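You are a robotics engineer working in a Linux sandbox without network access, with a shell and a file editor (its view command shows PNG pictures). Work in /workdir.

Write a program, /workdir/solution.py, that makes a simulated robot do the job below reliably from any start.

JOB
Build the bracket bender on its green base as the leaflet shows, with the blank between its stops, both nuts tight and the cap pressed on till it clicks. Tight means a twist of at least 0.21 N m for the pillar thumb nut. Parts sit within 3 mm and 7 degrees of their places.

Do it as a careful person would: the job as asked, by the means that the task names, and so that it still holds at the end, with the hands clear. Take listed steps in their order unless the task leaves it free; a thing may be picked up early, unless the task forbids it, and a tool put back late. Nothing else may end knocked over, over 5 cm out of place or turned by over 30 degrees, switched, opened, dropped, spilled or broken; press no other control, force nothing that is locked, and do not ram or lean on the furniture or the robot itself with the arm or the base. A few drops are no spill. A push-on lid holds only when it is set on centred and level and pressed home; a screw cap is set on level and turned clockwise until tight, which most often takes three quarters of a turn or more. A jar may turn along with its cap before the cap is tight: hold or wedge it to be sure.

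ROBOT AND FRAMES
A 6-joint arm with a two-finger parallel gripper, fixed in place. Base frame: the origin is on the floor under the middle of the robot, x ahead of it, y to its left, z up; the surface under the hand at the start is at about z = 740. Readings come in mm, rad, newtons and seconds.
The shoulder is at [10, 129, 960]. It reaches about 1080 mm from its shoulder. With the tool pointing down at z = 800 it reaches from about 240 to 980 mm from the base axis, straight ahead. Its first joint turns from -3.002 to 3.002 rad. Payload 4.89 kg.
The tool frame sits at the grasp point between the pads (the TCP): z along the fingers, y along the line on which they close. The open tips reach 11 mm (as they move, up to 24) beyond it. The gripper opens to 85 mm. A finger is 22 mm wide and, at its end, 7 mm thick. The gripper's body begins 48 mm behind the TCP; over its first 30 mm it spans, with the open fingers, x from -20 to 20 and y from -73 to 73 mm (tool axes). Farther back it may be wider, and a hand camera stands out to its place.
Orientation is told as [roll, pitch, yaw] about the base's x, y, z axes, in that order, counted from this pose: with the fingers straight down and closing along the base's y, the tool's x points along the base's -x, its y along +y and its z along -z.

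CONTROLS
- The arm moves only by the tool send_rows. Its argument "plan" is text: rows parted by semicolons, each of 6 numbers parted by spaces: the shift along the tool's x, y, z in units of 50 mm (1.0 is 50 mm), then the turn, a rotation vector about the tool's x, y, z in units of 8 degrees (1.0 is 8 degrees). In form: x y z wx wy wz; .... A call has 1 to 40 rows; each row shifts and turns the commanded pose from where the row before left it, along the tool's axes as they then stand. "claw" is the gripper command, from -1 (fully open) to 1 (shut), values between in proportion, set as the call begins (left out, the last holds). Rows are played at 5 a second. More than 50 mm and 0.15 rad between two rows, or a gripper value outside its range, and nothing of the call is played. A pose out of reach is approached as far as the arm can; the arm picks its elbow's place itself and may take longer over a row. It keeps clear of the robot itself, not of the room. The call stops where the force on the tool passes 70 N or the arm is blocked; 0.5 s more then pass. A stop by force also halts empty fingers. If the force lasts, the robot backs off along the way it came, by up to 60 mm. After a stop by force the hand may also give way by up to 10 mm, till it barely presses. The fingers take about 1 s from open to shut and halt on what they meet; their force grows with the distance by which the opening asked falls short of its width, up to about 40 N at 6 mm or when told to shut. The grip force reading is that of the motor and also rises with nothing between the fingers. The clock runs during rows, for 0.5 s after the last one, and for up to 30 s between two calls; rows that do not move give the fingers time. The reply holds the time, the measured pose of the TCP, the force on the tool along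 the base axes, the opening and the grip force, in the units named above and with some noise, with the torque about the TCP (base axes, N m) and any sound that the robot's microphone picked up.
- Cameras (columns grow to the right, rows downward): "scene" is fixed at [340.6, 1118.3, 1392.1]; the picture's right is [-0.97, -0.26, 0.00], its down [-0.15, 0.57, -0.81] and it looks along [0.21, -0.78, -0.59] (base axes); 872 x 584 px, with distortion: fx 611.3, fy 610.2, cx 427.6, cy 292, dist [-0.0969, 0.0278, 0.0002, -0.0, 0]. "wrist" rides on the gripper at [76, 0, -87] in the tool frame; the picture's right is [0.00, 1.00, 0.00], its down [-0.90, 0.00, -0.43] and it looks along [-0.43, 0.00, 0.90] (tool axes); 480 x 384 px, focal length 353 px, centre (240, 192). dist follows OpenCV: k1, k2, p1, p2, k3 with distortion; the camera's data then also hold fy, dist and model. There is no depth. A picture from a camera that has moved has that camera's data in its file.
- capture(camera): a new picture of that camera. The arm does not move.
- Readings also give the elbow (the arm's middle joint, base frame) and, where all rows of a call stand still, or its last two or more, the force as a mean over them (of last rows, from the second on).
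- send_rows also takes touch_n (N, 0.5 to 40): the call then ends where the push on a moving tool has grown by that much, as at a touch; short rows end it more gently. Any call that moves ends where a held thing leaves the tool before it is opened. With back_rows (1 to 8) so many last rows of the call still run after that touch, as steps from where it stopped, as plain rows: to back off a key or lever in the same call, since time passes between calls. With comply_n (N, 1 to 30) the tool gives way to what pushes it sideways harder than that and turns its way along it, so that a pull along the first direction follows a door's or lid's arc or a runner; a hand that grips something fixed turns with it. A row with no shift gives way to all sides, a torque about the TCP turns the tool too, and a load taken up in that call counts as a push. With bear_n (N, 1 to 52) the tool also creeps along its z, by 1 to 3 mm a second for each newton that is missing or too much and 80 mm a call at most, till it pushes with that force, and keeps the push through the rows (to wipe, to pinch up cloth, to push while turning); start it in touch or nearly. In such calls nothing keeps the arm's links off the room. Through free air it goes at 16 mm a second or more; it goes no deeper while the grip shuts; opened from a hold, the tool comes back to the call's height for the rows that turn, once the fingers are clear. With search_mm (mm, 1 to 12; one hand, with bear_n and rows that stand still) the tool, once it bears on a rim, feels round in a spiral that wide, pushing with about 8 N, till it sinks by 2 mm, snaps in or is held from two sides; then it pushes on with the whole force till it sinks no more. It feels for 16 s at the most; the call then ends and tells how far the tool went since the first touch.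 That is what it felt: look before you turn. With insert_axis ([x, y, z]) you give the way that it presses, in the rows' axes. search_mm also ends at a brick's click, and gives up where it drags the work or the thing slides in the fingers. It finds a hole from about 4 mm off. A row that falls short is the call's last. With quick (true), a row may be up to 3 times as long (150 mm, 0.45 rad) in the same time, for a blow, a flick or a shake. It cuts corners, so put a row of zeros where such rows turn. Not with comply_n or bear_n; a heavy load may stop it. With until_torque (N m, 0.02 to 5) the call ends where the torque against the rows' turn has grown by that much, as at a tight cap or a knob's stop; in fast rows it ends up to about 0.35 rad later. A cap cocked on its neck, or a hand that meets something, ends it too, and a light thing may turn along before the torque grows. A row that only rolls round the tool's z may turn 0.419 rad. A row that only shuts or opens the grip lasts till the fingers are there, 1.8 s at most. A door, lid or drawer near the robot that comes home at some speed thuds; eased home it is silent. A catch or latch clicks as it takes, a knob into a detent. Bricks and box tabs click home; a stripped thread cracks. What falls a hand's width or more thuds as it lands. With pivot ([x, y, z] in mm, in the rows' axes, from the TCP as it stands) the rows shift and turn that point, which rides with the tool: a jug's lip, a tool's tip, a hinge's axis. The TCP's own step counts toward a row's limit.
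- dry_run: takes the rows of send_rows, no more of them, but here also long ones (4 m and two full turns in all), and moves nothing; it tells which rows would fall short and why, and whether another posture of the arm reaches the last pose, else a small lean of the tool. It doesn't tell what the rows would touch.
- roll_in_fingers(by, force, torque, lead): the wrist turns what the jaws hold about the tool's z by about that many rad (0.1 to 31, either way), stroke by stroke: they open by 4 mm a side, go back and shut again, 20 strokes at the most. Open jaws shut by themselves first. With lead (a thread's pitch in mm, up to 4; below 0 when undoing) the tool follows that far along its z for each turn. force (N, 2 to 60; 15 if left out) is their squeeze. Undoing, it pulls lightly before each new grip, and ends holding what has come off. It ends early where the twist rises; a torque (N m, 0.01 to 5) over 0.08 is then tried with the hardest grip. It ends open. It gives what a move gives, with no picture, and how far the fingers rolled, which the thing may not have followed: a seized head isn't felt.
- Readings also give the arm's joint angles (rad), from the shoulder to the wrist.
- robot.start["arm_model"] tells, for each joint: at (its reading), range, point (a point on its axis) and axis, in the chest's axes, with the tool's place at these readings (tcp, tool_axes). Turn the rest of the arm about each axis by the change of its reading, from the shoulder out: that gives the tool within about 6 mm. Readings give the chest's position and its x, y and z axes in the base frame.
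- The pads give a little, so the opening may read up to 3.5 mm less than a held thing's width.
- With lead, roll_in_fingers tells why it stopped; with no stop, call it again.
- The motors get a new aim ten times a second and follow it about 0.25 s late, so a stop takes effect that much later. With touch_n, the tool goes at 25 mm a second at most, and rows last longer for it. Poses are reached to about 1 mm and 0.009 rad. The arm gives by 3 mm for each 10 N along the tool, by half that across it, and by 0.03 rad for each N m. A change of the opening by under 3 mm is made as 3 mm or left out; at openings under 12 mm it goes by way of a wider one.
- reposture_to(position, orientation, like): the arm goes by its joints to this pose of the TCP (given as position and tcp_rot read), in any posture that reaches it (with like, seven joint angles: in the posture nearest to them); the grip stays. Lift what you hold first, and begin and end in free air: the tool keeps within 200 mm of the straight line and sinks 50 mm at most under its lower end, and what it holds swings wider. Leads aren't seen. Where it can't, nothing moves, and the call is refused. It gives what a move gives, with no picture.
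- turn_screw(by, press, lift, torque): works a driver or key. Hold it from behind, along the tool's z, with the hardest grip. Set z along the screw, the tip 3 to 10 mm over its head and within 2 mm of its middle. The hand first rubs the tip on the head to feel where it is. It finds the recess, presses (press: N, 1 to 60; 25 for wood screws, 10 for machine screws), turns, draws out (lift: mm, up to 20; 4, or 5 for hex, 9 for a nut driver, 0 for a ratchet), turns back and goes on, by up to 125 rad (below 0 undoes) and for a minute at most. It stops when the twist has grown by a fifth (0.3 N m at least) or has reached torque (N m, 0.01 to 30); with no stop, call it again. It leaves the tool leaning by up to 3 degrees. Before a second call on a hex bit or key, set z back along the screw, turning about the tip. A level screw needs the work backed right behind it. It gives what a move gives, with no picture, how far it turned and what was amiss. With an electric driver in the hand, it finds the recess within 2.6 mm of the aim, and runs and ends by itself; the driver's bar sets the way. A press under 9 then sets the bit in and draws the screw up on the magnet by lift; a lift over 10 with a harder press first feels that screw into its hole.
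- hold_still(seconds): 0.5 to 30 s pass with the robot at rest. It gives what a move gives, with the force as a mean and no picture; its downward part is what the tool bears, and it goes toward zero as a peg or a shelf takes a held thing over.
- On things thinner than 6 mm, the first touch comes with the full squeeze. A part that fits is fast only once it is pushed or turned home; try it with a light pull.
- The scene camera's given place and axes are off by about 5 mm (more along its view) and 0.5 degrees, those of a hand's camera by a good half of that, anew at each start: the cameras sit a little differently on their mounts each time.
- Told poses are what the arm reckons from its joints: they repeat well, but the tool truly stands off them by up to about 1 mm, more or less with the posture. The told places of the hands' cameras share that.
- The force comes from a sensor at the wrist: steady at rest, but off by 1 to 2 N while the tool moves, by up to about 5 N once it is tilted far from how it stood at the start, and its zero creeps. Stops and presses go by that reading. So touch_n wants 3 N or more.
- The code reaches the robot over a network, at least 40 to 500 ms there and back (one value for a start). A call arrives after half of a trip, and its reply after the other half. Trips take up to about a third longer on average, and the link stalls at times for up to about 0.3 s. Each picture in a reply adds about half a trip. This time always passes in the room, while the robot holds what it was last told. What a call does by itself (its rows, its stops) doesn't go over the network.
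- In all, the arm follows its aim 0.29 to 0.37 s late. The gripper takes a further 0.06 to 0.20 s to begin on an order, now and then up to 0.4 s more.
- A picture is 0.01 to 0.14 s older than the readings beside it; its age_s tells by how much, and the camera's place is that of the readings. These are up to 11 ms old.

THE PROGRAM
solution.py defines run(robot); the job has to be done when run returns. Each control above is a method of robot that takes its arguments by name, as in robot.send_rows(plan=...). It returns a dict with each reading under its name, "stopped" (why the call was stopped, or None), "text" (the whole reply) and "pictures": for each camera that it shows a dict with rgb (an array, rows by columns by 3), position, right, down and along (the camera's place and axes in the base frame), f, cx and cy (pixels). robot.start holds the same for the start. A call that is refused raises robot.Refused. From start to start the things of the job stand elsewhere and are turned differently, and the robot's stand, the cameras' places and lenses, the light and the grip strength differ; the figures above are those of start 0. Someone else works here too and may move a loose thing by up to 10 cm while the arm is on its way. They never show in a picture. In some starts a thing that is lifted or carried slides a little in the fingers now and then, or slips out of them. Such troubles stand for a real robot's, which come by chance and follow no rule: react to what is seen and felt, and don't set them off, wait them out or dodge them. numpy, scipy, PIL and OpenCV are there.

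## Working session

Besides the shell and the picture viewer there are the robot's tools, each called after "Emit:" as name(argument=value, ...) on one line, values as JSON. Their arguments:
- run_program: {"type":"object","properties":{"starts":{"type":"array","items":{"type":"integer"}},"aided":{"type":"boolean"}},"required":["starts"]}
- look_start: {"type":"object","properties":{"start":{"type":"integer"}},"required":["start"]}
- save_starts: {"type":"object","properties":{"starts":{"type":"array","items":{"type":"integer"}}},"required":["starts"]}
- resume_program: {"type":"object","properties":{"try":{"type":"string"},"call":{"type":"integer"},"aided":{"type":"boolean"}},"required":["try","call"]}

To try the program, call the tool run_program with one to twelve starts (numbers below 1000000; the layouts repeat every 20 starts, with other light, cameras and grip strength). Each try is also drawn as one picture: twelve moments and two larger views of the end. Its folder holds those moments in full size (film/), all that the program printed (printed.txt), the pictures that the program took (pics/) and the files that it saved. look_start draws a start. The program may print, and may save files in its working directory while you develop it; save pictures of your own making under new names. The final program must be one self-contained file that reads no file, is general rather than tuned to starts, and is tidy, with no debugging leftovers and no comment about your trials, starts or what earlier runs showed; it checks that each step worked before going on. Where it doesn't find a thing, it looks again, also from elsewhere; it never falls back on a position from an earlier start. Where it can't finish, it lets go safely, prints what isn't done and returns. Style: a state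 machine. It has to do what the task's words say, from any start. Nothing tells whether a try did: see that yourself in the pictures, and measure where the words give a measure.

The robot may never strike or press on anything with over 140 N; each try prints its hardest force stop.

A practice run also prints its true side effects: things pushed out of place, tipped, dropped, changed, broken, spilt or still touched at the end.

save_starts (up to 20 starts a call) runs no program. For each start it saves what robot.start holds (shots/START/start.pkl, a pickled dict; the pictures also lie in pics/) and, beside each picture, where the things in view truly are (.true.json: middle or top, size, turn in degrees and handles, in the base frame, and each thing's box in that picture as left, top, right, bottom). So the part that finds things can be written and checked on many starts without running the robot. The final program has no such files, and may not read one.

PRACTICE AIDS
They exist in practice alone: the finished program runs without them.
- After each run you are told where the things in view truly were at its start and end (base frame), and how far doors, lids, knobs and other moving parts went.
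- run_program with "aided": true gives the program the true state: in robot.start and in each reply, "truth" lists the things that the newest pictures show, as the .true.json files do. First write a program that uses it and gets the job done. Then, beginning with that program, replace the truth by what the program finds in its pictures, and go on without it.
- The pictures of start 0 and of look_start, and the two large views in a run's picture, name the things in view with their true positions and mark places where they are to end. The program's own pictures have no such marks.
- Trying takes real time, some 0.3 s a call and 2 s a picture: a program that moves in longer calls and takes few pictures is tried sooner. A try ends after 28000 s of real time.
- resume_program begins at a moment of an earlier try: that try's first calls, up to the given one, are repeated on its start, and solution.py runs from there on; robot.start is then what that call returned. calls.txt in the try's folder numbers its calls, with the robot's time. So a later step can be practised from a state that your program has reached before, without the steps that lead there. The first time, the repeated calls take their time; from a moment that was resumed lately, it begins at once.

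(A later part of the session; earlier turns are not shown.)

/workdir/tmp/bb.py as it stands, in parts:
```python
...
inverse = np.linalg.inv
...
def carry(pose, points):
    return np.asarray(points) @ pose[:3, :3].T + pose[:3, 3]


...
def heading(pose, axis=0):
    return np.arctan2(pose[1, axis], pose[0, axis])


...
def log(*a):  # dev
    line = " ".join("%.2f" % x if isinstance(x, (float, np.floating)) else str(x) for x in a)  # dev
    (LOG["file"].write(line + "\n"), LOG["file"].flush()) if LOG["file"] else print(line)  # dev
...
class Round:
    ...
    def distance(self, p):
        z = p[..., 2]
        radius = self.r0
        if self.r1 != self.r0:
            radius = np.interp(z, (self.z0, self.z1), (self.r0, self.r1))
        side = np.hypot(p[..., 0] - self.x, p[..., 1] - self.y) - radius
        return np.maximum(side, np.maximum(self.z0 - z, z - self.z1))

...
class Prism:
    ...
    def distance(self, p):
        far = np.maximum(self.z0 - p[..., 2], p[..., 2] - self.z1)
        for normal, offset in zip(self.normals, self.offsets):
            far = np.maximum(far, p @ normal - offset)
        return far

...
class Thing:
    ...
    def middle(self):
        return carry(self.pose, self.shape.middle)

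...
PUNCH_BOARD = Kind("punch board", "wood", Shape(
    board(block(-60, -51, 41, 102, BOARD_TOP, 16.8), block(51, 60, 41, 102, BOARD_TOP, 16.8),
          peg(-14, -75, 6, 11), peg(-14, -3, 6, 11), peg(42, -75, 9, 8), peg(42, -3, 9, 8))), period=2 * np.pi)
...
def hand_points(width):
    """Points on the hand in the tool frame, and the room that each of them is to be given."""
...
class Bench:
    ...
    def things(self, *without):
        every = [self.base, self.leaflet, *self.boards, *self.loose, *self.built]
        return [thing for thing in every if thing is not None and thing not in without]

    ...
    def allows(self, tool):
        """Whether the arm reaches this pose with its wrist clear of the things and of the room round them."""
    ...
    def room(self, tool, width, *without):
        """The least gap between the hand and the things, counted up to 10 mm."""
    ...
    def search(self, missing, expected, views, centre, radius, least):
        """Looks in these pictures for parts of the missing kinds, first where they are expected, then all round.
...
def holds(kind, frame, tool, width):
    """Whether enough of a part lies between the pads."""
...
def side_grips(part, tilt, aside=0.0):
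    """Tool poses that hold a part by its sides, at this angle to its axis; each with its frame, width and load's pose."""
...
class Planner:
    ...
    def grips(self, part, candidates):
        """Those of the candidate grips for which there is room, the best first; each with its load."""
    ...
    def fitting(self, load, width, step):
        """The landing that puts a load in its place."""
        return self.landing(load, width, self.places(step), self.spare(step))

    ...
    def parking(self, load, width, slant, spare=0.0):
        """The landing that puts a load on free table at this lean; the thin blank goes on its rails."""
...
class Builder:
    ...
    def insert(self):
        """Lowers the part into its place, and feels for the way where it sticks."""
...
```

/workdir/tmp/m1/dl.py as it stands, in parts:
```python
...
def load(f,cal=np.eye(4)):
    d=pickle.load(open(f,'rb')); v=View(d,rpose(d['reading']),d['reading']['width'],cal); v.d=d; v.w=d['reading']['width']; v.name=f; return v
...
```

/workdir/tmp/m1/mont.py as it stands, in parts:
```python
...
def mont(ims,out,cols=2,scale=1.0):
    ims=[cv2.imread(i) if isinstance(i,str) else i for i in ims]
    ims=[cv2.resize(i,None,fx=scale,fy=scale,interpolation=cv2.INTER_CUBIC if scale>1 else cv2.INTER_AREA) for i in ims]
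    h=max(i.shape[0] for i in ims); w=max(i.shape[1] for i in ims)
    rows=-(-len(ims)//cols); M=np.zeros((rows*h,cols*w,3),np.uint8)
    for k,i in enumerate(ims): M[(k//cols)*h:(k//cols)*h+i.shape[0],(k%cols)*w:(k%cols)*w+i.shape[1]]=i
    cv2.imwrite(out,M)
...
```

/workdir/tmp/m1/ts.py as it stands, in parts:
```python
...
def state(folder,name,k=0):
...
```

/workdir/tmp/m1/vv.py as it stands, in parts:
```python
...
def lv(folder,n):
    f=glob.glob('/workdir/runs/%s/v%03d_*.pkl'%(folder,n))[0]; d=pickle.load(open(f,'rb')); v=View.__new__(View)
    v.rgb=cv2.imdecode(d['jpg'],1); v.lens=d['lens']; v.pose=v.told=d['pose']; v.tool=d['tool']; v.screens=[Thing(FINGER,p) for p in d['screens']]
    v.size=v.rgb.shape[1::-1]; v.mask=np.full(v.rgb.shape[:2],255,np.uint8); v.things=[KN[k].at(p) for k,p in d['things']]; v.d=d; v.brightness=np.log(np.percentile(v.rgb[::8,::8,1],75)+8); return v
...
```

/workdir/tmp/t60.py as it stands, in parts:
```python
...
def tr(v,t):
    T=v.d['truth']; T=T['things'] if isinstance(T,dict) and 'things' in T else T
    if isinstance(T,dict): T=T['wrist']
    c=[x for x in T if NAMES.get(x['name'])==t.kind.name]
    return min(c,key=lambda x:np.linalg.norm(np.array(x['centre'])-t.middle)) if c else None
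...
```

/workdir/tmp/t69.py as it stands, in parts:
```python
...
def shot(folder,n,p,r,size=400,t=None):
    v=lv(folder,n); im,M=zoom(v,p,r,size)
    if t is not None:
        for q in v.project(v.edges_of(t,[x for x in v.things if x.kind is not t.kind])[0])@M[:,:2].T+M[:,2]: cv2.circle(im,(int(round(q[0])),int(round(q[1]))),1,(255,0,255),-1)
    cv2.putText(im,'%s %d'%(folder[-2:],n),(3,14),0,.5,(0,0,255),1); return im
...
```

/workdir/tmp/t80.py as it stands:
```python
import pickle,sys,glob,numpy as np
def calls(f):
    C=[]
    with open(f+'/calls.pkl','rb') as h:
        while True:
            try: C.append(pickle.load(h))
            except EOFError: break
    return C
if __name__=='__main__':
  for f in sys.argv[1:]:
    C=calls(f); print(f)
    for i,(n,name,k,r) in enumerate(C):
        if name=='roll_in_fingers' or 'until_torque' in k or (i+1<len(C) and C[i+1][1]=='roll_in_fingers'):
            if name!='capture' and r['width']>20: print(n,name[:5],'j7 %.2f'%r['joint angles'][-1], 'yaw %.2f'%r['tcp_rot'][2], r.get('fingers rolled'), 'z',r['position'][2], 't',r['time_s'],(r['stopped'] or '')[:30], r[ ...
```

```bash
cd /workdir; grep -nE "TROUBLE|FORCED|SKIPPED|plan|look from|dry" runs/021_start209/log.txt | cut -c1-200 | head -40
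```

```text
55:  plan dowel (612.2 688.2 763.3) L0.0 Y-0.5 slant None open 22 room 11.20 lean 0.00 0.11 short 0.00 load [ 0.   -0.   41.67]
64:FORCED dowel 13 16 [562.36 330.11 903.16] [-14.41 -11.59   0.  ]
66:TROUBLE test drop
93:  plan dowel (560.6 339.8 772.3) L0.0 Y0.2 slant 0.00 open 22 room 12.00 lean 0.00 0.00 short 0.00 load [-0.   -0.   41.67]
116:  plan dowel (392.3 356.9 754.2) L0.0 Y17.0 slant None open 22 room 12.00 lean 0.00 0.11 short 0.00 load [ 0.    0.   41.67]
139:  plan dowel (495.6 747.6 763.6) L0.0 Y0.0 slant None open 22 room 12.00 lean 0.00 0.10 short 0.00 load [ 0.   -0.   41.67]
148:FORCED dowel 8 16 [559.46 564.82 904.2 ] [0. 0. 0.]
150:TROUBLE test drop
177:  plan dowel (570.4 534.1 763.8) L0.0 Y115.4 slant None open 22 room 12.00 lean 0.00 0.10 short 0.00 load [ 0.   -0.   41.42]
200:  plan die (666.6 603.1 760.5) L0.0 Y-89.8 slant None open 65 room 8.61 lean 0.00 0.10 short 0.00 load [28.    0.   29.14]
223:  plan stop (524.5 544.8 762.2) L0.0 Y-90.2 slant None open 21.80 room 8.78 lean 0.00 0.10 short 0.00 load [-0.    0.   39.51]
232:FORCED stop 3 11 [524.82 544.16 903.23] [17.3   9.75  0.  ]
234:TROUBLE test drop
262:  plan stop (524.5 574.5 762.6) L0.0 Y-87.6 slant None open 21.80 room 12.00 lean 0.00 0.10 short 0.00 load [ 0.   -0.   39.51]
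296:  plan stop (527.4 512.3 744.1) L90.0 Y152.7 slant 1.57 open 41.00 room 7.19 lean 0.00 0.00 short 0.00 load [ -4.   -13.5   20.98]
320:  plan stop (392.3 357.5 743.0) L90.0 Y95.7 slant 0.00 open 21.80 room 10.28 lean 45.00 45.00 short 0.00 load [ 3.36  0.   35.79]
337:TROUBLE the arm did not arrive (out of reach)
339:TROUBLE the arm did not arrive (out of reach)
341:TROUBLE the arm did not arrive (out of reach)
343:TROUBLE the arm did not arrive (out of reach)
345:TROUBLE the arm did not arrive (out of reach)
347:TROUBLE the arm did not arrive (out of reach)
349:TROUBLE the arm did not arrive (out of reach)
351:TROUBLE the arm did not arrive (out of reach)
353:TROUBLE the arm did not arrive (out of reach)
355:TROUBLE the arm did not arrive (out of reach)
357:TROUBLE the arm did not arrive (out of reach)
359:TROUBLE the arm did not arrive (out of reach)
361:SKIPPED stop
363:  plan blank (598.6 602.9 761.2) L0.0 Y-89.7 slant None open 68 room 12.00 lean 0.00 0.09 short 0.00 load [ 0.    0.   15.49]
365:TROUBLE the arm did not arrive (out of reach)
367:TROUBLE the arm did not arrive (out of reach)
369:TROUBLE the arm did not arrive (out of reach)
371:TROUBLE the arm did not arrive (out of reach)
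373:TROUBLE the arm did not arrive (out of reach)
375:TROUBLE the arm did not arrive (out of reach)
377:TROUBLE the arm did not arrive (out of reach)
379:TROUBLE the arm did not arrive (out of reach)
381:TROUBLE the arm did not arrive (out of reach)
383:TROUBLE the arm did not arrive (out of reach)
```

```bash
cd /workdir; sed -n 318,340p runs/021_start209/log.txt | cut -c1-200; cat > tmp/t81.py <<'E'
import sys; sys.path.insert(0,'tmp')
from t80 import calls
import numpy as np
C=calls(sys.argv[1]); lo,hi=int(sys.argv[2]),int(sys.argv[3])
for n,name,k,r in C:
    if lo<=n<=hi and name not in('capture',):
        if name=='dry_run': print(n,'dry',r['text'][:200].replace('\n',' ')); continue
        print(n,name[:5],{a:(b if a!='plan' else b.count(';')+1) for a,b in k.items()},r['position'],r['tcp_rot'],'J',r['joint angles'],'F',r['ft_force'],'w',r['width'],(r['stopped'] or '')[:60], {a:b for a,b in r.items() if a not in ('position','tcp_rot','joint angles','ft_force','ft_torque','width','stopped','text','time_s','grip_force','elbow','chest position','chest axes','pictures') and 'mean' not in a})
E

```

```text
  [v072 study]
CHOOSE t=552 cpu=50 call=285 stop 61.40
  plan stop (392.3 357.5 743.0) L90.0 Y95.7 slant 0.00 open 21.80 room 10.28 lean 45.00 45.00 short 0.00 load [ 3.36  0.   35.79]
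AIM t=552 cpu=50 call=286 stop 61.40
  aim stop (392.6 356.8 743.0) L90.0 Y95.8 0.80 (-0.00 0.24 -0.68 | 0.1 -0.0 0.0)
  [v073 aim]
TAKE t=560 cpu=50 call=289 stop 61.40
  floor (0.19 0.04 2.28 | 0.2 0.1 -0.3)
  at (0.04 0.19 1.70 | 0.2 0.1 -0.3) 22.00
  shut 7.60 36.20 [1.2, -1.9, -2.5]
  lifted 7.60 [0.2, -1.8, -3.1] [-0.24, 0.01, -0.04]
PARK t=570 cpu=50 call=294 stop 61.40
  load * 0.65 [-0.02  0.   -0.  ] [ 0. -0. -0.] 7.60
  load   0.60 [ 0.35  0.   -0.12] [ 0. -0. -0.] 7.60
  load   0.60 [ 3.52 -0.04 -2.99] [ -0.   -18.17  -0.  ] 7.60
  [v074 load]
  parked True stop (392.0 357.3 753.4) L0.0 Y47.1 0.00 [-0.61  0.34 -0.46] [1.4, 0.3, 1.6]
CHOOSE t=588 cpu=51 call=300 stop 61.40
STUDY t=588 cpu=51 call=300 stop 61.40
TROUBLE the arm did not arrive (out of reach)
RECOVER t=590 cpu=51 call=302 stop 61.40
TROUBLE the arm did not arrive (out of reach)
RECOVER t=592 cpu=51 call=304 stop 61.40
```

```bash
cd /workdir; python tmp/t81.py runs/021_start209 286 308 | cut -c1-330; grep -A1 -E "^(300|301|302) " runs/021_start209/replies.txt | cut -c1-900
```

```text
286 dry every row is in reach
287 send_ {'plan': 2} [397.7, 364.2, 893.5] [0.007, -0.005, 0.899] J [0.546, 0.166, 0.0, 2.077, 2.246, 1.562, -0.353] F [0.4, -0.4, -1.2] w 85.1  {"joints allow a turn about the tool's z of": [3.316, -2.618]}
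288 send_ {'plan': 21, 'claw': -0.21882352941176464} [386.6, 413.7, 808.2] [-0.007, 0.785, 1.658] J [0.88, 0.679, 0.0, 1.597, 1.662, 2.098, -0.613] F [0.6, -1.9, -2.3] w 52.1  {"joints allow a turn about the tool's z of": [3.665, -2.443]}
290 send_ {'plan': 6, 'claw': 0.48705882352941177} [388.0, 395.6, 791.1] [-0.002, 0.787, 1.674] J [0.86, 0.679, 0.0, 1.66, 1.735, 2.112, -0.642] F [0.6, -1.7, -2.2] w 22.0  {"joints allow a turn about the tool's z of": [3.665, -2.269]}
291 send_ {'plan': 15, 'touch_n': 6} [391.0, 369.0, 764.5] [-0.002, 0.787, 1.674] J [0.829, 0.689, 0.0, 1.742, 1.845, 2.129, -0.672] F [0.7, -2.2, -1.6] w 22.4 stopped in row 15: the force on the tool changed by as much  {"joints allow a turn about the tool's z of": [3.665, -2.269], 'stopped in row 15': "the force on the tool ch
292 send_ {'plan': 2} [390.8, 369.5, 764.8] [-0.002, 0.787, 1.674] J [0.829, 0.689, 0.0, 1.74, 1.843, 2.129, -0.672] F [0.8, -1.9, -2.8] w 22.0  {"joints allow a turn about the tool's z of": [3.665, -2.269]}
293 send_ {'plan': 1, 'claw': 1.0} [390.8, 369.5, 764.6] [-0.002, 0.787, 1.674] J [0.829, 0.689, 0.0, 1.74, 1.843, 2.129, -0.672] F [1.2, -1.9, -2.5] w 7.6  {"joints allow a turn about the tool's z of": [3.665, -2.269]}
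294 send_ {'plan': 7, 'touch_n': 25} [390.5, 369.6, 785.5] [-0.002, 0.787, 1.674] J [0.829, 0.653, 0.0, 1.737, 1.801, 2.129, -0.672] F [0.2, -1.8, -3.1] w 7.6  {"joints allow a turn about the tool's z of": [3.665, -2.269]}
295 send_ {'plan': 28} [377.3, 340.0, 787.6] [0.012, -0.782, 0.817] J [0.34, 0.745, 0.0, 2.658, 4.122, 1.23, -0.353] F [2.0, 0.6, 0.6] w 7.6  {"joints allow a turn about the tool's z of": [3.316, -2.618]}
297 send_ {'plan': 6} [376.2, 340.8, 786.5] [-0.005, -0.787, 0.823] J [0.353, 0.759, 0.0, 2.656, 4.147, 1.25, -0.344] F [1.5, 0.7, 0.6] w 7.6  {"joints allow a turn about the tool's z of": [3.316, -2.618]}
298 send_ {'plan': 31, 'touch_n': 3} [376.2, 340.9, 766.3] [-0.007, -0.787, 0.824] J [0.354, 0.855, 0.0, 2.635, 4.222, 1.25, -0.344] F [1.4, 0.3, 1.6] w 7.6 stopped in row 27: the force on the tool changed by as much  {"joints allow a turn about the tool's z of": [3.316, -2.618], 'stopped in row 27': "the force on the tool chang
299 send_ {'plan': 1, 'claw': 0.48705882352941177} [376.1, 340.9, 766.3] [-0.007, -0.787, 0.824] J [0.354, 0.855, 0.0, 2.635, 4.222, 1.25, -0.344] F [1.4, 0.7, 0.9] w 21.7  {"joints allow a turn about the tool's z of": [3.316, -2.618]}
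300 send_ {'plan': 2} [351.9, 315.1, 801.7] [-0.007, -0.787, 0.824] J [0.283, 0.749, 0.0, 2.77, 4.234, 1.204, -0.4] F [1.6, 1.1, 0.3] w 21.7  {"joints allow a turn about the tool's z of": [3.316, -2.618]}
301 send_ {'plan': 3} [351.8, 315.5, 851.7] [-0.005, -0.787, 0.824] J [0.284, 0.421, 0.0, 2.793, 3.927, 1.204, -0.398] F [1.3, 0.7, 0.3] w 21.7  {'out of reach, approached as far as the arm can': "row 2 (row 2: the arm would meet the robot's body; short by 11.0 mm and 0.0 rad)", "joints allow a turn about the tool's z of": [3.31
302 send_ {'plan': 1} [352.3, 313.8, 832.2] [0.005, -0.784, 0.815] J [0.274, 0.545, 0.0, 2.793, 4.04, 1.194, -0.405] F [1.8, 0.9, 1.0] w 21.7  {"joints allow a turn about the tool's z of": [3.316, -2.618]}
303 send_ {'plan': 2} [352.2, 313.8, 832.0] [0.005, -0.784, 0.815] J [0.274, 0.546, 0.0, 2.793, 4.04, 1.194, -0.405] F [1.4, 0.7, 1.1] w 21.7  {'out of reach, approached as far as the arm can': "row 1 (row 1: the arm would meet the robot's body; short by 22.0 mm and 0.0 rad)", "joints allow a turn about the tool's z of": [3.316,
304 send_ {'plan': 1} [352.3, 313.8, 832.0] [0.005, -0.784, 0.815] J [0.274, 0.546, 0.0, 2.793, 4.04, 1.194, -0.405] F [1.3, 0.6, 0.8] w 21.7  {"joints allow a turn about the tool's z of": [3.316, -2.618]}
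305 send_ {'plan': 2} [352.3, 313.8, 832.0] [0.005, -0.784, 0.815] J [0.274, 0.546, 0.0, 2.793, 4.04, 1.194, -0.405] F [1.5, 0.6, 0.9] w 21.7  {'out of reach, approached as far as the arm can': "row 1 (row 1: the arm would meet the robot's body; short by 23.0 mm and 0.0 rad)", "joints allow a turn about the tool's z of": [3.316,
306 send_ {'plan': 1} [352.3, 313.8, 832.0] [0.005, -0.784, 0.815] J [0.274, 0.546, 0.0, 2.793, 4.04, 1.194, -0.405] F [1.4, 0.8, 0.9] w 21.7  {"joints allow a turn about the tool's z of": [3.316, -2.618]}
307 send_ {'plan': 2} [352.3, 313.8, 832.0] [0.005, -0.784, 0.815] J [0.274, 0.546, 0.0, 2.793, 4.04, 1.194, -0.405] F [1.7, 1.0, 1.1] w 21.7  {'out of reach, approached as far as the arm can': "row 1 (row 1: the arm would meet the robot's body; short by 23.0 mm and 0.0 rad)", "joints allow a turn about the tool's z of": [3.316,
308 send_ {'plan': 1} [352.3, 313.8, 832.0] [0.005, -0.784, 0.815] J [0.274, 0.546, 0.0, 2.793, 4.04, 1.194, -0.405] F [1.5, 0.9, 1.1] w 21.7  {"joints allow a turn about the tool's z of": [3.316, -2.618]}
300 send_rows {'plan': 2}
   time_s: 587.7 | position: [351.9, 315.1, 801.7] | tcp_rot: [-0.007, -0.787, 0.824] | ft_force: [1.6, 1.1, 0.3] | ft_torque: [-0.1, 0.19, 0.09] | width: 21.7 | grip_force: 0.1 | joint angles: [0.283, 0.749, 0.0, 2.77, 4.234, 1.204, -0.4] | elbow: [335.9, 87.8, 1270.9] | joints allow a turn about the tool's z of: [3.316, -2.618] | chest position: [-0.1, 0.1, 959.9] | chest axes: [[1.0, 0.0, 0.0001], [0.0, 1.0, 0.0], [-0.0001, 0.0, 1.0]]
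301 send_rows {'plan': 3}
   time_s: 588.8 | position: [351.8, 315.5, 851.7] | tcp_rot: [-0.005, -0.787, 0.824] | ft_force: [1.3, 0.7, 0.3] | ft_torque: [-0.11, 0.15, 0.07] | width: 21.7 | grip_force: 0.0 | joint angles: [0.284, 0.421, 0.0, 2.793, 3.927, 1.204, -0.398] | elbow: [224.1, 55.1, 1347.9] | out of reach, approached as far as the arm can: row 2 (row 2: the arm would meet the robot's body; short by 11.0 mm and 0.0 rad) | joints allow a turn about the tool's z of: [3.316, -2.618] | chest position: [-0.1, 0.1, 959.9] | chest axes: [[1.0, 0.0, 0.0001], [0.0, 1.0, 0.0], [-0.0001, 0.0, 1.0]]
302 send_rows {'plan': 1}
   time_s: 589.7 | position: [352.3, 313.8, 832.2] | tcp_rot: [0.005, -0.784, 0.815] | ft_force: [1.8, 0.9, 1.0] | ft_torque: [-0.16, 0.24, 0.12] | width: 21.7 | grip_force: 0.1 | joint angles: [0.274, 0.545, 0.0, 2.793, 4.04, 1.194, -0.405] | elbow: [270.1, 66.1, 1323.0] | joints allow a turn about the tool's z of: [3.316, -2.618] | chest position: [0.0, 0.1, 959.9] | chest axes: [[1.0, 0.0, 0.0], [0.0, 1.0, 0.0], [0.0, 0.0, 1.0]]
```

```bash
cd /workdir; grep -nE "TROUBLE|FORCED|SKIPPED|plan|check |SEARCH|bottom|guide|seek base" runs/021_start207/log.txt | cut -c1-170 | head -60
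```

```text
57:  plan dowel (594.2 467.2 764.5) L0.0 Y-0.4 slant None open 22 room 12.00 lean 0.00 0.14 short 0.00 load [ 0.    0.   41.42]
73:  bottom True [-0.17 -0.09  0.72] 0.00 [-0.4, 0.0, 1.1]
77:  check dowel 0.56 (-0.16 0.15 0.01 | 0.0 0.0 0.0) off 0.22 raised 0.58 (-0.36 0.32 0.15 | 0.3 0.5 -0.0) 0.19
80:  plan dowel (651.6 464.8 764.3) L0.0 Y0.3 slant None open 22 room 12.00 lean 0.00 0.14 short 0.00 load [-0.   -0.   41.67]
96:  bottom False [0.   0.05 0.46] 0.00 [-0.7, 0.3, 5.2]
100:  check dowel 0.49 (-0.02 -0.17 0.07 | 0.0 0.0 -0.0) off 0.17 raised 0.49 (-0.29 -0.17 0.85 | -0.0 0.9 -0.0) 0.91
103:  plan die (683.1 302.7 760.9) L0.0 Y-88.4 slant None open 65 room 8.60 lean 0.00 0.13 short 0.00 load [28.    0.   29.14]
112:FORCED die 20 31 [625.82 132.85 957.6 ] [0. 0. 0.]
113:TROUBLE test drop
116:  seek base 0.56 (0.10 -0.44 0.00 | -0.0 -0.0 -0.1)
118:  check die 0.00 (-0.04 0.00 -0.16 | 0.0 0.0 0.0) off 0.04 raised 0.00 (-0.11 0.18 -0.48 | 0.5 0.1 0.1) -0.10
139:  plan die (573.6 107.0 770.2) L0.0 Y134.7 slant 0.00 open 70 room 10.09 lean 35.00 35.00 short 0.00 load [-12.18   0.    43.49]
156:  check dowel 0.62 (-0.30 0.02 -0.01 | 0.0 -0.0 -0.0) off 0.31 raised 0.62 (-0.30 0.06 0.01 | 0.1 -0.1 -0.0) 0.02
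160:  check dowel 0.62 (0.00 -0.06 -0.07 | -0.0 0.0 0.0) off 0.06 raised 0.63 (-0.01 -0.26 -0.16 | -0.5 0.0 0.0) -0.13
171:  plan die (365.6 204.2 752.3) L0.0 Y153.9 slant None open 70 room 12.00 lean 0.00 0.13 short 0.00 load [28.    0.   28.82]
187:  bottom False [-0.32  0.16  0.13] 0.00 [-1.2, 0.0, 2.3]
191:  check die 0.33 (-0.07 0.11 0.04 | -0.0 0.0 0.0) off 0.19 raised 0.33 (-0.06 0.06 0.15 | -0.2 -0.1 0.0) 0.34
194:  check die 0.47 (0.10 0.24 0.06 | -0.0 0.0 0.2) off 0.58 raised 0.47 (0.10 0.19 0.09 | -0.3 0.0 0.3) 0.28
198:  plan stop (542.9 240.9 762.8) L0.0 Y-0.4 slant None open 21.80 room 7.84 lean 0.00 0.13 short 0.00 load [ 0.    0.   39.51]
207:FORCED stop 1 13 [542.33 240.67 841.65] [0. 0. 0.]
208:TROUBLE test drop
211:  seek base 0.59 (0.04 -0.60 0.00 | -0.0 -0.0 -0.1)
213:  check stop 0.00 (0.19 -0.09 -0.03 | 0.0 0.0 0.0) off 0.21 raised 0.00 (-0.12 -0.03 -0.71 | 0.4 1.5 -0.0) -0.60
236:  plan stop (542.9 241.2 763.3) L0.0 Y-0.1 slant None open 21.80 room 7.88 lean 0.00 0.13 short 0.00 load [ 0.    0.   39.51]
250:  guide die 0.31 (-0.10 0.06 -0.01 | -0.0 -0.0 -0.1)
253:  bottom True [ 0.44  0.07 11.32] 0.00 [-0.4, 0.1, 1.1]
255:  SEARCH [-1.26 -0.43  7.82]
256:TROUBLE the stop does not go in
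264:  seek base 0.59 (0.08 -0.21 0.00 | 0.0 -0.0 0.1)
266:  check stop 0.00 (0.09 0.06 -0.05 | -0.0 0.0 0.0) off 0.11 raised 0.00 (-0.05 0.10 -1.02 | 0.2 0.7 -0.0) -0.97
279:  plan stop (400.8 83.1 753.7) L0.0 Y-15.9 slant None open 21.80 room 12.00 lean 0.00 0.13 short 0.00 load [-0.   -0.   39.51]
293:  guide die 0.30 (-0.19 0.36 -0.01 | -0.0 -0.0 -0.3)
296:  bottom True [-0.28 -0.16 11.97] 0.00 [-0.4, -0.4, 0.8]
298:  SEARCH [3.02 1.84 7.87]
299:TROUBLE the stop does not go in
301:  seek base 0.61 (0.42 -0.19 0.01 | -0.0 -0.0 -0.1)
309:  guide die 0.31 (-0.08 0.00 -0.00 | -0.0 -0.0 -0.1)
312:  bottom True [ 0.18 -0.44  7.53] 0.00 [-0.2, 0.0, 0.5]
314:  SEARCH [ 0.38 -1.14  6.02]
315:TROUBLE the stop does not go in
323:  seek base 0.60 (0.11 -0.43 0.00 | -0.0 -0.0 0.1)
325:  check stop 0.00 (0.14 -0.03 -0.03 | -0.0 0.0 0.0) off 0.15 raised 0.00 (-0.02 0.01 -0.99 | 0.3 0.9 -0.0) -0.93
338:  plan stop (401.6 83.5 754.0) L0.0 Y116.4 slant None open 21.80 room 12.00 lean 0.00 0.12 short 0.00 load [ 0.    0.   39.51]
352:  guide die 0.31 (-0.06 0.04 0.00 | 0.0 0.0 -0.2)
355:  bottom True [ 0.51  0.63 12.31] 0.00 [-0.3, -0.4, 0.9]
357:  SEARCH [ 0.51 -3.07  8.51]
358:TROUBLE the stop does not go in
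360:  seek base 0.60 (0.04 -0.21 0.00 | -0.0 -0.0 0.2)
368:  guide die 0.30 (-0.08 -0.10 0.00 | 0.0 -0.0 -0.2)
371:  bottom True [0.29 0.12 8.47] 0.00 [0.0, 0.3, 1.4]
373:  SEARCH [-0.01  1.02  6.67]
374:TROUBLE the stop does not go in
382:  seek base 0.59 (0.13 -0.25 0.00 | -0.0 -0.0 0.3)
384:  check stop 0.00 (0.11 0.02 -0.03 | -0.0 0.0 0.0) off 0.12 raised 0.00 (-0.10 0.09 -1.20 | 0.4 1.2 -0.0) -1.12
397:  plan stop (402.3 82.8 753.8) L0.0 Y-14.8 slant None open 21.80 room 12.00 lean 0.00 0.11 short 0.00 load [ 0.    0.   39.51]
411:  guide die 0.30 (-0.07 -0.12 -0.00 | -0.0 0.0 -0.2)
414:  bottom True [ 0.58 -0.5  11.99] 0.00 [-0.2, 0.4, 1.0]
416:  SEARCH [ 3.98 -3.1   8.49]
417:TROUBLE the stop does not go in
419:  seek base 0.61 (-0.03 -0.45 0.00 | -0.0 -0.0 0.2)
```

```bash
cd /workdir; cat tmp/t60.py | head -30; cat tmp/t69.py | head -40; sed -n 186,196p runs/021_start207/log.txt; sed -n 244,256p runs/021_start207/log.txt
```

```text
from t52 import *
import collections
NAMES={'channel die':'die','scribed bracket blank':'blank','punch plate':'plate','forming punch':'punch','steel dowel':'dowel','blank stop':'stop','spring seat':'spring seat','urethane spring':'spring','guide bush':'bush','pillar washer':'washer','striking cap':'cap','pillar thumb nut':'nut','bender base':'base'}
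def tr(v,t):
    T=v.d['truth']; T=T['things'] if isinstance(T,dict) and 'things' in T else T
    if isinstance(T,dict): T=T['wrist']
    c=[x for x in T if NAMES.get(x['name'])==t.kind.name]
    return min(c,key=lambda x:np.linalg.norm(np.array(x['centre'])-t.middle)) if c else None
if __name__=='__main__':
  for kind in ('dowel','die','stop','blank','spring seat','spring','plate','bush','punch','washer','nut','cap'):
    out=[];A=[]
    for f,v in views(kind,'aim','019'):
        x=tr(v,v.things[-1])
        if x and np.linalg.norm(np.array(x['centre'])-v.things[-1].middle)<5: A.append((np.array(x['centre'])-v.things[-1].middle)@v.tool[:3,:3])
    D=[]
    for f,v in views(kind,'load','019'):
        h=v.things[-1]; x=tr(v,h)
        if x and lean(v.tool@DOWN)<.1:
            d=(np.array(x['centre'])-h.middle)@v.tool[:3,:3]
            if np.linalg.norm(d)<30: D.append(np.r_[d,x['tilt']]); out.append('%s:%.1f/%.1f%s'%(f[-2:],d[0],d[2],'t%d'%x['tilt'] if x['tilt']%180 else '')) if abs(d[0]-np.median(A,0)[0])>1.3 or abs(d[2]-np.median(A,0)[2])>1.5 or x['tilt']%180>2 else 0
    print(kind,'aim',np.median(A,0).round(1),np.std(A,0).round(1),'load',len(D),np.median(D,0).round(1),' '.join(out[:22]))
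from vv import *
import sys
def zoom(v,p,r,size):
    c=v.project(np.array(p,float)); k=r*v.lens[0,0]/np.linalg.norm(v.eye-p); M=np.array([[size/2/k,0,size/2-c[0]*size/2/k],[0,size/2/k,size/2-c[1]*size/2/k]])
    return cv2.warpAffine(v.rgb[:,:,::-1].copy(),M,(size,size),flags=cv2.INTER_CUBIC),M
def shot(folder,n,p,r,size=400,t=None):
    v=lv(folder,n); im,M=zoom(v,p,r,size)
    if t is not None:
        for q in v.project(v.edges_of(t,[x for x in v.things if x.kind is not t.kind])[0])@M[:,:2].T+M[:,2]: cv2.circle(im,(int(round(q[0])),int(round(q[1]))),1,(255,0,255),-1)
    cv2.putText(im,'%s %d'%(folder[-2:],n),(3,14),0,.5,(0,0,255),1); return im
if __name__=='__main__':
    N=[int(os.path.basename(g)[1:4]) for g in sorted(glob.glob('../runs/020_start67/v*_check.pkl'))][-2:]
    ims=[shot('020_start67',n,[601,84,834],70) for n in N]+[shot('020_start91',n,[652,191,750],35) for n in (136,137)]+[shot('020_start91',n,[371,361,749],28) for n in (140,141,142,153)]
    mont(ims,'/workdir/tmp/a.png',4)
  start False (-0.03 -0.02 0.68 | -0.3 0.3 0.2)
  bottom False [-0.32  0.16  0.13] 0.00 [-1.2, 0.0, 2.3]
RELEASE t=362 cpu=40 call=172 die 0
CHECK t=364 cpu=40 call=174 die 0
  stack 0.63 (-0.33 0.31 0.00 | -0.0 0.0 0.3) far 0.60 (-1.05 -0.01 -0.03 | -0.0 -0.0 0.3)
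  check die 0.33 (-0.07 0.11 0.04 | -0.0 0.0 0.0) off 0.19 raised 0.33 (-0.06 0.06 0.15 | -0.2 -0.1 0.0) 0.34
  [v043 check]
  stack 0.57 (0.08 -0.40 0.01 | -0.0 -0.0 -0.2) far 0.43 (-0.76 -0.03 -0.00 | -0.0 -0.0 0.2)
  check die 0.47 (0.10 0.24 0.06 | -0.0 0.0 0.2) off 0.58 raised 0.47 (0.10 0.19 0.09 | -0.3 0.0 0.3) 0.28
  [v044 check]
  [v045 check]
BRING t=459 cpu=49 call=228 stop -61.40
  load * 0.66 [-0.17 -0.08 -0.  ] [-0.01  0.01 -0.  ] 8.10
  load   0.47 [ 0.   -0.09  7.34] [-0.02 -0.   -0.  ] 8.10
  load   0.60 [ 0.   -0.09  2.89] [ -0.02 -11.84  -0.  ] 8.10
  [v059 load]
  stack 0.48 (0.05 0.26 -0.01 | -0.0 -0.0 -0.1) far 0.46 (-0.17 0.12 -0.01 | -0.0 -0.0 -0.3)
  guide die 0.31 (-0.10 0.06 -0.01 | -0.0 -0.0 -0.1)
INSERT t=463 cpu=49 call=230 stop -61.40
  start False (0.13 0.12 0.68 | -0.1 -0.0 -0.2)
  bottom True [ 0.44  0.07 11.32] 0.00 [-0.4, 0.1, 1.1]
  bear [-2.0, 0.5, 7.6] {'stopped': None, 'the tool went since the first touch': [-0.5, -0.2, -3.6]}
  SEARCH [-1.26 -0.43  7.82]
TROUBLE the stop does not go in
```

```bash
cd /workdir/tmp; cat > t82.py <<'E'
from t69 import *
from t60 import tr
f='021_start207'
v=lv(f,59)
for t in v.things:
    x=tr(v,t)
    if x and t.kind.name in('die','stop','dowel','base'): print(t.kind.name,t.middle.round(1),np.degrees(heading(t.pose)).round(1),x['centre'],x['yaw'],x['tilt'])
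die=[t for t in v.things if t.kind.name=='die'][0]
p=carry(die.pose,[-61.4,0,24]) if np.linalg.norm(carry(die.pose,[-61.4,0,24])-v.things[-1].middle)<60 else carry(die.pose,[61.4,0,24])
mont([shot(f,59,p,45,450),shot(f,59,p,45,450,die),shot(f,44,die.middle,90,450,die)],'/workdir/tmp/a.png',3)
E
python t82.py
```

```text
base [601.   75.4 794. ] 89.9 [600.0, 75.0, 794.0] -90.0 0
stop [541.8 270.6 763.4] -92.3 [541.0, 270.0, 763.0] -88.0 0
dowel [600.8  35.  761.1] 89.9 [600.0, 35.0, 761.0] 117.0 0
dowel [601.1 115.3 761. ] 89.9 [600.0, 115.0, 761.0] -1.0 1
die [600.7  75.4 770. ] 90.1 [599.0, 75.0, 770.0] 90.0 180
stop [601.3  13.6 811.1] -60.1 [601.0, 13.0, 812.0] -172.0 0
```

```bash
cd /workdir; grep -nE "TROUBLE|FORCED|SKIPPED|plan|check |SEARCH|study " runs/021_start210/log.txt | cut -c1-150 | awk '!s[substr($0,index($0,":"),45)]++' | head -44
```

```text
106:  study dowel (362.3 645.7 763.0) L2.4 Y-5.1 0.48
110:  plan dowel (362.3 645.7 763.0) L2.4 Y-5.1 slant None open 22 room 12.00 lean 2.45 0.23 short 0.00 load [ 0.   -0.   41.67]
130:  check dowel 0.53 (0.06 0.26 -0.10 | -0.0 0.0 -0.0) off 0.27 raised 0.59 (-0.31 0.27 -0.00 | -0.3 1.2 -0.0) 0.08
133:  plan dowel (295.1 660.3 763.4) L0.0 Y1.2 slant None open 22 room 12.00 lean 0.00 0.23 short 0.00 load [ 0.   -0.   41.42]
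142:FORCED dowel 8 15 [439.74 534.63 902.9 ] [14.75  6.69  0.  ]
144:TROUBLE test drop
149:  check dowel 0.00 (0.02 0.19 -0.01 | -0.0 -0.0 -0.0) off 0.19 raised 0.00 (-0.55 0.44 0.05 | 0.2 1.5 -0.0) 0.15
168:  study dowel (499.3 505.4 743.0) L90.0 Y-101.1 0.64
172:TROUBLE there is no room to grip the dowel
190:  study dowel (499.2 505.6 742.5) L91.8 Y-101.5 0.70
212:  study dowel (498.7 505.0 743.5) L90.0 Y-104.9 0.73
234:  study dowel (498.9 505.3 743.4) L90.0 Y-104.5 0.65
256:  study dowel (498.7 504.9 743.8) L90.0 Y-105.4 0.76
278:  study dowel (498.8 505.0 743.7) L90.0 Y-104.5 0.74
300:  study dowel (498.8 505.2 743.4) L90.0 Y-105.2 0.71
322:  study dowel (498.9 505.3 743.3) L90.0 Y-104.1 0.72
344:  study dowel (499.1 505.5 742.8) L93.8 Y-103.4 0.69
366:  study dowel (499.8 506.0 742.1) L97.9 Y72.3 0.65
388:  study dowel (498.9 505.1 743.7) L90.0 Y75.0 0.67
432:  study dowel (499.0 505.2 743.2) L90.0 Y-104.3 0.73
438:SKIPPED dowel
440:  plan die (464.8 616.2 760.4) L0.0 Y-46.5 slant None open 65 room 8.62 lean 0.00 0.23 short 0.00 load [-28.     0.    29.47]
449:FORCED die 17 31 [527.99 501.18 957.07] [-0.97  2.59  0.  ]
455:  check die 0.00 (0.02 0.09 -0.11 | -0.0 0.0 0.1) off 0.27 raised 0.00 (-0.13 0.25 -0.60 | 0.3 0.6 0.2) 0.29
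494:  study die (466.6 567.8 769.9) L7.6 Y35.4 0.41
498:  plan die (466.6 567.8 769.9) L7.6 Y35.4 slant None open 70 room 12.00 lean 7.63 0.23 short 0.00 load [-28.     0.    28.82]
512:TROUBLE the base is not where it was
522:  check die 0.00 (0.05 0.14 -0.11 | -0.0 -0.0 0.1) off 0.22 raised 0.00 (0.07 0.24 -0.45 | -0.1 -0.1 0.2) -0.28
531:  study die (414.2 237.4 751.8) L0.0 Y3.6 0.36
535:  plan die (414.2 237.4 751.8) L0.0 Y3.6 slant None open 70 room 12.00 lean 0.00 0.23 short 0.00 load [28.   -0.   28.82]
555:  check die 0.30 (0.24 -0.22 0.07 | 0.0 0.0 0.1) off 0.45 raised 0.31 (0.49 -0.38 0.34 | -0.4 0.2 0.1) 0.74
558:  check die 0.36 (-0.32 -0.36 -0.13 | 0.0 0.0 0.2) off 0.75 raised 0.37 (-0.34 -0.62 -0.23 | -0.0 0.1 0.2) -0.04
562:  plan stop (402.4 476.1 762.5) L0.0 Y-0.0 slant None open 21.80 room 8.76 lean 0.00 0.23 short 0.00 load [ 0.    0.   39.51]
571:FORCED stop 5 13 [458.53 447.84 903.66] [4.81 8.14 0.  ]
578:  check stop 0.00 (0.19 -0.04 -0.05 | 0.0 0.0 -0.0) off 0.20 raised 0.00 (0.07 0.06 -0.93 | 0.7 0.7 0.0) -0.87
601:  study stop (382.0 498.1 762.4) L0.0 Y-54.8 0.56
605:  plan stop (382.0 498.1 762.4) L0.0 Y-54.8 slant None open 21.80 room 12.00 lean 0.00 0.23 short 0.00 load [ 0.    0.   39.51]
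624:  SEARCH [-1.42  0.83 10.39]
625:TROUBLE the stop does not go in
635:  check stop 0.00 (0.14 0.03 -0.03 | -0.0 0.0 -0.0) off 0.15 raised 0.00 (-0.04 0.01 -1.06 | -0.2 1.0 -0.0) -0.99
644:  study stop (441.1 266.1 754.8) L176.2 Y1.8 0.51
655:  study stop (487.2 440.2 762.1) L90.0 Y16.9 0.65
659:  plan stop (487.2 440.2 762.1) L90.0 Y16.9 slant 1.57 open 21.80 room 10.80 lean 0.00 0.00 short 0.00 load [13.75  0.   21.73]
679:  study stop (500.2 152.9 743.7) L90.0 Y-46.8 0.59
```

```bash
cd /workdir; for s in 216 212 204 201; do echo == $s; grep -nE "TROUBLE|FORCED|SKIPPED|study |audit" runs/021_start$s/log.txt | grep -B2 "no room" | cut -c1-150 | grep -v "^--" | head -6; done
```

```text
== 216
93:TROUBLE test drop
118:  study dowel (624.4 674.5 751.5) L86.2 Y66.7 0.74
122:TROUBLE there is no room to grip the dowel
142:  study dowel (624.0 675.1 752.5) L90.0 Y-116.3 0.77
146:TROUBLE there is no room to grip the dowel
165:  study dowel (624.3 674.5 752.2) L97.0 Y-112.3 0.71
== 212
466:TROUBLE test drop
489:  study plate (674.6 -98.5 763.6) L0.0 Y-90.5 0.83
493:TROUBLE there is no room to grip the plate
510:  study plate (674.9 -98.5 763.5) L0.0 Y-90.6 0.88
514:TROUBLE there is no room to grip the plate
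531:  study plate (674.6 -98.6 763.3) L0.0 Y-90.5 0.86
== 204
322:  study stop (450.1 480.1 743.9) L90.0 Y103.9 0.52
347:  study stop (381.1 314.6 756.0) L176.3 Y-173.1 0.50
351:TROUBLE there is no room to grip the stop
413:TROUBLE test drop
446:  study blank (374.2 579.8 756.7) L14.5 Y139.8 0.77
450:TROUBLE there is no room to grip the blank
== 201
410:TROUBLE test drop
441:  study blank (653.6 -174.4 783.5) L0.0 Y90.7 0.85
445:TROUBLE there is no room to grip the blank
460:  study blank (653.5 -174.6 783.1) L0.0 Y90.6 0.82
464:TROUBLE there is no room to grip the blank
479:  study blank (653.5 -174.4 783.2) L0.0 Y90.7 0.83
```

```bash
cd /workdir/tmp; cat > t83.py <<'E'
from t69 import *
import re
def near(folder,line):
    L=open('../runs/%s/log.txt'%folder).read().split('\n')
    return int(re.search(r'\[v(\d+)',L[line]).group(1))
ims=[]
for f,line,p,r in (('021_start210',168,(499,505,744),70),('021_start216',118,(624,674,752),70),('021_start212',489,(674,-98,763),150),('021_start204',347,(381,314,756),60),('021_start204',446,(374,580,757),110),('021_start201',441,(653,-174,783),130)):
    ims.append(shot(f,near(f,line),p,r,380))
mont(ims,'/workdir/tmp/a.png',3)
E
python t83.py
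```

```text
(no output)
```

View /workdir/tmp/a.png

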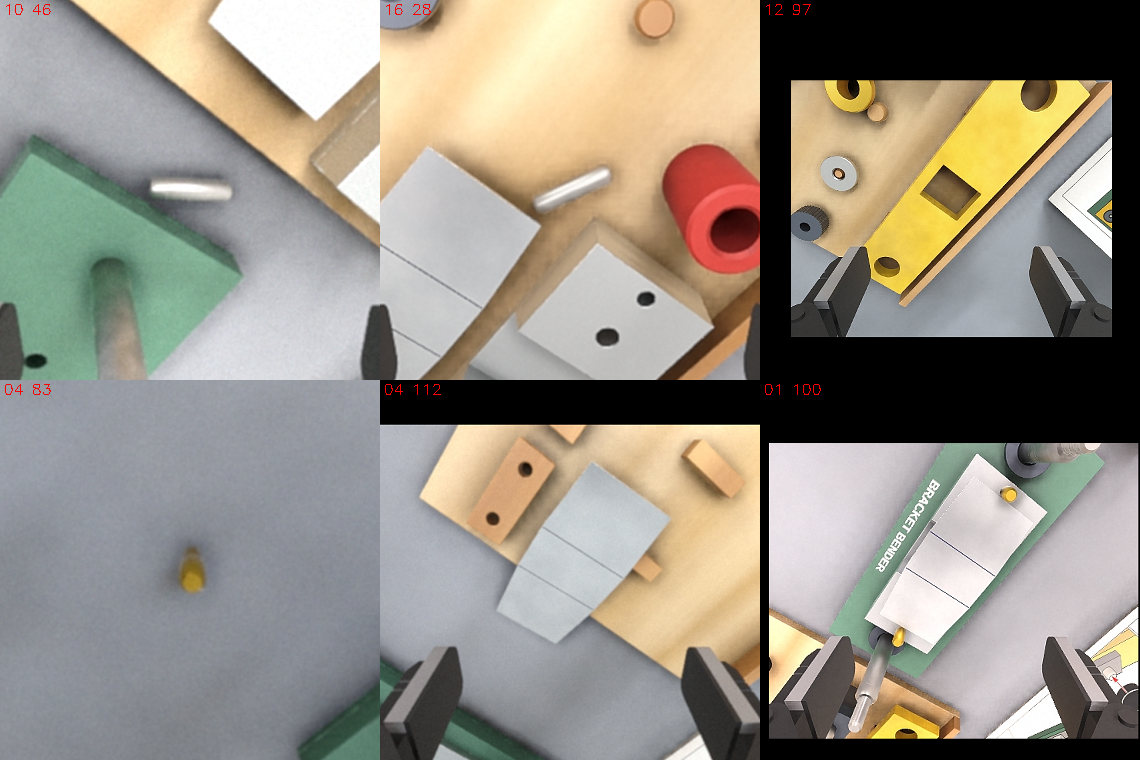

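```bash
cd /workdir; for f in runs/0{17,18,19,20}_*; do awk -v F=$f '/^[A-Z_]+ t=/{st=$1" "$5} /TROUBLE.*(left the|slid too)/{print F, st, $0}' $f/log.txt; done | cut -c6-130; sed -n 1,30p tmp/ts.py
```

```text
017_start69 BRING spring TROUBLE the arm did not arrive (stopped in row 17: the held thing left the tool)
017_start71 BRING stop TROUBLE the stop has slid too far in the fingers
017_start71 BRING stop TROUBLE the stop has slid too far in the fingers
017_start76 BRING die TROUBLE the arm did not arrive (stopped in row 5: the held thing left the tool)
017_start76 RECOVER stop TROUBLE the arm did not arrive (stopped in row 2: the held thing left the tool)
018_start60 BRING plate TROUBLE the arm did not arrive (stopped in row 32: the held thing left the tool)
018_start60 BRING bush TROUBLE the arm did not arrive (stopped in row 7: the held thing left the tool)
018_start61 BRING dowel TROUBLE the arm did not arrive (stopped in row 19: the held thing left the tool)
018_start64 BRING dowel TROUBLE the arm did not arrive (stopped in row 4: the held thing left the tool)
018_start67 BRING stop TROUBLE the arm did not arrive (stopped in row 7: the held thing left the tool)
018_start76 RECOVER stop TROUBLE the arm did not arrive (stopped in row 2: the held thing left the tool)
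018_start76 PARK stop TROUBLE the arm did not arrive (stopped in row 6: the held thing left the tool)
018_start76 RECOVER blank TROUBLE the arm did not arrive (stopped in row 2: the held thing left the tool)
019_start62 BRING nut TROUBLE the arm did not arrive (stopped in row 6: the held thing left the tool)
019_start72 BRING plate TROUBLE the arm did not arrive (stopped in row 19: the held thing left the tool)
019_start76 BRING bush TROUBLE the arm did not arrive (stopped in row 4: the held thing left the tool)
019_start76 BRING nut TROUBLE the arm did not arrive (stopped in row 6: the held thing left the tool)
019_start83 BRING plate TROUBLE the arm did not arrive (stopped in row 5: the held thing left the tool)
019_start85 BRING bush TROUBLE the arm did not arrive (stopped in row 4: the held thing left the tool)
020_start67 BRING punch TROUBLE the arm did not arrive (stopped in row 11: the held thing left the tool)
020_start76 BRING bush TROUBLE the arm did not arrive (stopped in row 13: the held thing left the tool)
020_start76 PARK bush TROUBLE the arm did not arrive (stopped in row 5: the held thing left the tool)
020_start76 PARK bush TROUBLE the arm did not arrive (stopped in row 5: the held thing left the tool)
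020_start80 RECOVER dowel TROUBLE the arm did not arrive (stopped in row 2: the held thing left the tool)
020_start84 BRING stop TROUBLE the arm did not arrive (stopped in row 8: the held thing left the tool)
020_start84 BRING plate TROUBLE the arm did not arrive (stopped in row 17: the held thing left the tool)
020_start91 PARK stop TROUBLE the arm did not arrive (stopped in row 7: the held thing left the tool)
020_start91 BRING nut TROUBLE the arm did not arrive (stopped in row 12: the held thing left the tool)
020_start91 RECOVER nut TROUBLE the arm did not arrive (stopped in row 6: the held thing left the tool)
020_start91 RECOVER nut TROUBLE the arm did not arrive (stopped in row 6: the held thing left the tool)
020_start93 BRING bush TROUBLE the arm did not arrive (stopped in row 6: the held thing left the tool)
020_start99 PARK spring TROUBLE the arm did not arrive (stopped in row 4: the held thing left the tool)
020_start99 BRING bush TROUBLE the arm did not arrive (stopped in row 5: the held thing left the tool)
# ts.py folder... : replay the first two scans offline (no close looks) and compare with the truth
from vv import *
import bb,re,collections
NAMES={'channel die':'die','scribed bracket blank':'blank','punch plate':'plate','forming punch':'punch','steel dowel':'dowel','blank stop':'stop','spring seat':'spring seat','urethane spring':'spring','guide bush':'bush','pillar washer':'washer'}
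def truth(st):
    txt=open('/workdir/tmp/survey.txt').read().split('== %d '%(st%20))[1].split('==')[0]
    return [(NAMES[m[1]],np.array(eval(m[2]))) for m in re.finditer(r'\n    ([a-z ]+) (\[[^\]]*\])',txt) if m[1] in NAMES]
class R: pass
def state(folder,name,k=0):
    f=open('/workdir/runs/%s/states.pkl'%folder,'rb')
    while True:
        n,s,d=pickle.load(f)
        if s==name:
            k-=1
            if k<0: break
    r=R(); r.start=pickle.load(open('/workdir/runs/%s/first.pkl'%folder,'rb')); b=Builder(r); memo={}
    for o,dd in zip((b,b.bench,b.arm),d):
        for a,v in dd.items(): setattr(o,a,unplain(v,memo))
    b.arm.can=lambda *a:True
    return b
if __name__=='__main__':
  verbose='-v' in sys.argv
  if not verbose: bb.log=lambda *a:None
  for folder in [a for a in sys.argv[1:] if a!='-v']:
    b=state(folder,'find_parts').bench; t0=time.time()
    S=[int(g.split('/v')[1][:3]) for g in sorted(glob.glob('../runs/%s/v*_scan.pkl'%folder))][:12]; asked=[]
    def look(p,dist,yaw=None,swing=0):
        if dist==290: return lv(folder,S.pop(0))
        asked.append(p); v=lv(folder,1); v.pose=shift(5000,0,0)@v.pose; return v
    b.look=look
```

```bash
cd /workdir/tmp; cat > t84.py <<'E'
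from ts import *
import bb
def at(folder,call,name):
    f=open('/workdir/runs/%s/states.pkl'%folder,'rb'); k=0
    while True:
        n,s,d=pickle.load(f)
        if s==name:
            if n==call: break
            k+=1
    return state(folder,name,k)
def before(folder,line):
    L=open('../runs/%s/log.txt'%folder).read().split('\n')
    i=line-1
    while not L[i].startswith('CHOOSE'): i-=1
    return at(folder,int(re.search(r'call=(\d+)',L[i]).group(1)),'choose')
if __name__=='__main__':
    b=before('021_start212',493); p=b.part; bench=b.bench
    board=[x for x in bench.boards if x.kind is PUNCH_BOARD][0]
    print((inverse(board.pose)@p.pose).round(2))
    for tool,frame,width,pose in side_grips(p,0):
        print((inverse(board.pose)@tool)[:3,3].round(1),width,holds(p.kind,frame,tool,width),bench.allows(tool),[round(bench.room(tool,w,p),1) for w in (width,width+5,width+9)],round(p.distance(carry(tool,hand_points(round(width+5))[0])).min(),1))
    G=b.planner.grips(p,side_grips(p,0)); print(len(G))
    for g,l in G: print(b.planner.fitting(l,g.width,b.step) is not None, b.planner.parking(l,g.width,0.0,0) is not None)
E
python t84.py
```

```text
[[ 1.    0.01  0.   -0.87]
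 [-0.01  1.    0.   73.44]
 [-0.   -0.    1.   17.57]
 [ 0.    0.    0.    1.  ]]
[-0.9 73.5 37. ] 54 True True [np.float64(-0.6), np.float64(-3.0), np.float64(-3.7)] 2.5
[-28.8  73.7  37. ] 54 True True [np.float64(-0.8), np.float64(-3.3), np.float64(-3.9)] 2.5
[27.1 73.2 36.9] 54 True True [np.float64(-0.7), np.float64(-2.8), np.float64(-3.4)] 2.5
[-1.1 50.8 41.1] 8.700000000000003 True True [np.float64(7.6), np.float64(7.6), np.float64(7.6)] 0.1
[-0.6 96.1 41. ] 8.700000000000003 True True [np.float64(-0.7), np.float64(-3.2), np.float64(-3.8)] 0.1
[-0.9 73.5 37. ] 54 True True [np.float64(-0.6), np.float64(-3.0), np.float64(-3.7)] 2.5
[27.1 73.2 36.9] 54 True True [np.float64(-0.7), np.float64(-2.8), np.float64(-3.4)] 2.5
[-28.8  73.7  37. ] 54 True True [np.float64(-0.8), np.float64(-3.3), np.float64(-3.9)] 2.5
[-0.6 96.1 41. ] 8.700000000000003 True True [np.float64(-0.7), np.float64(-3.2), np.float64(-3.8)] 0.1
[-1.1 50.8 41.1] 8.700000000000003 True True [np.float64(7.6), np.float64(7.6), np.float64(7.6)] 0.1
0
```

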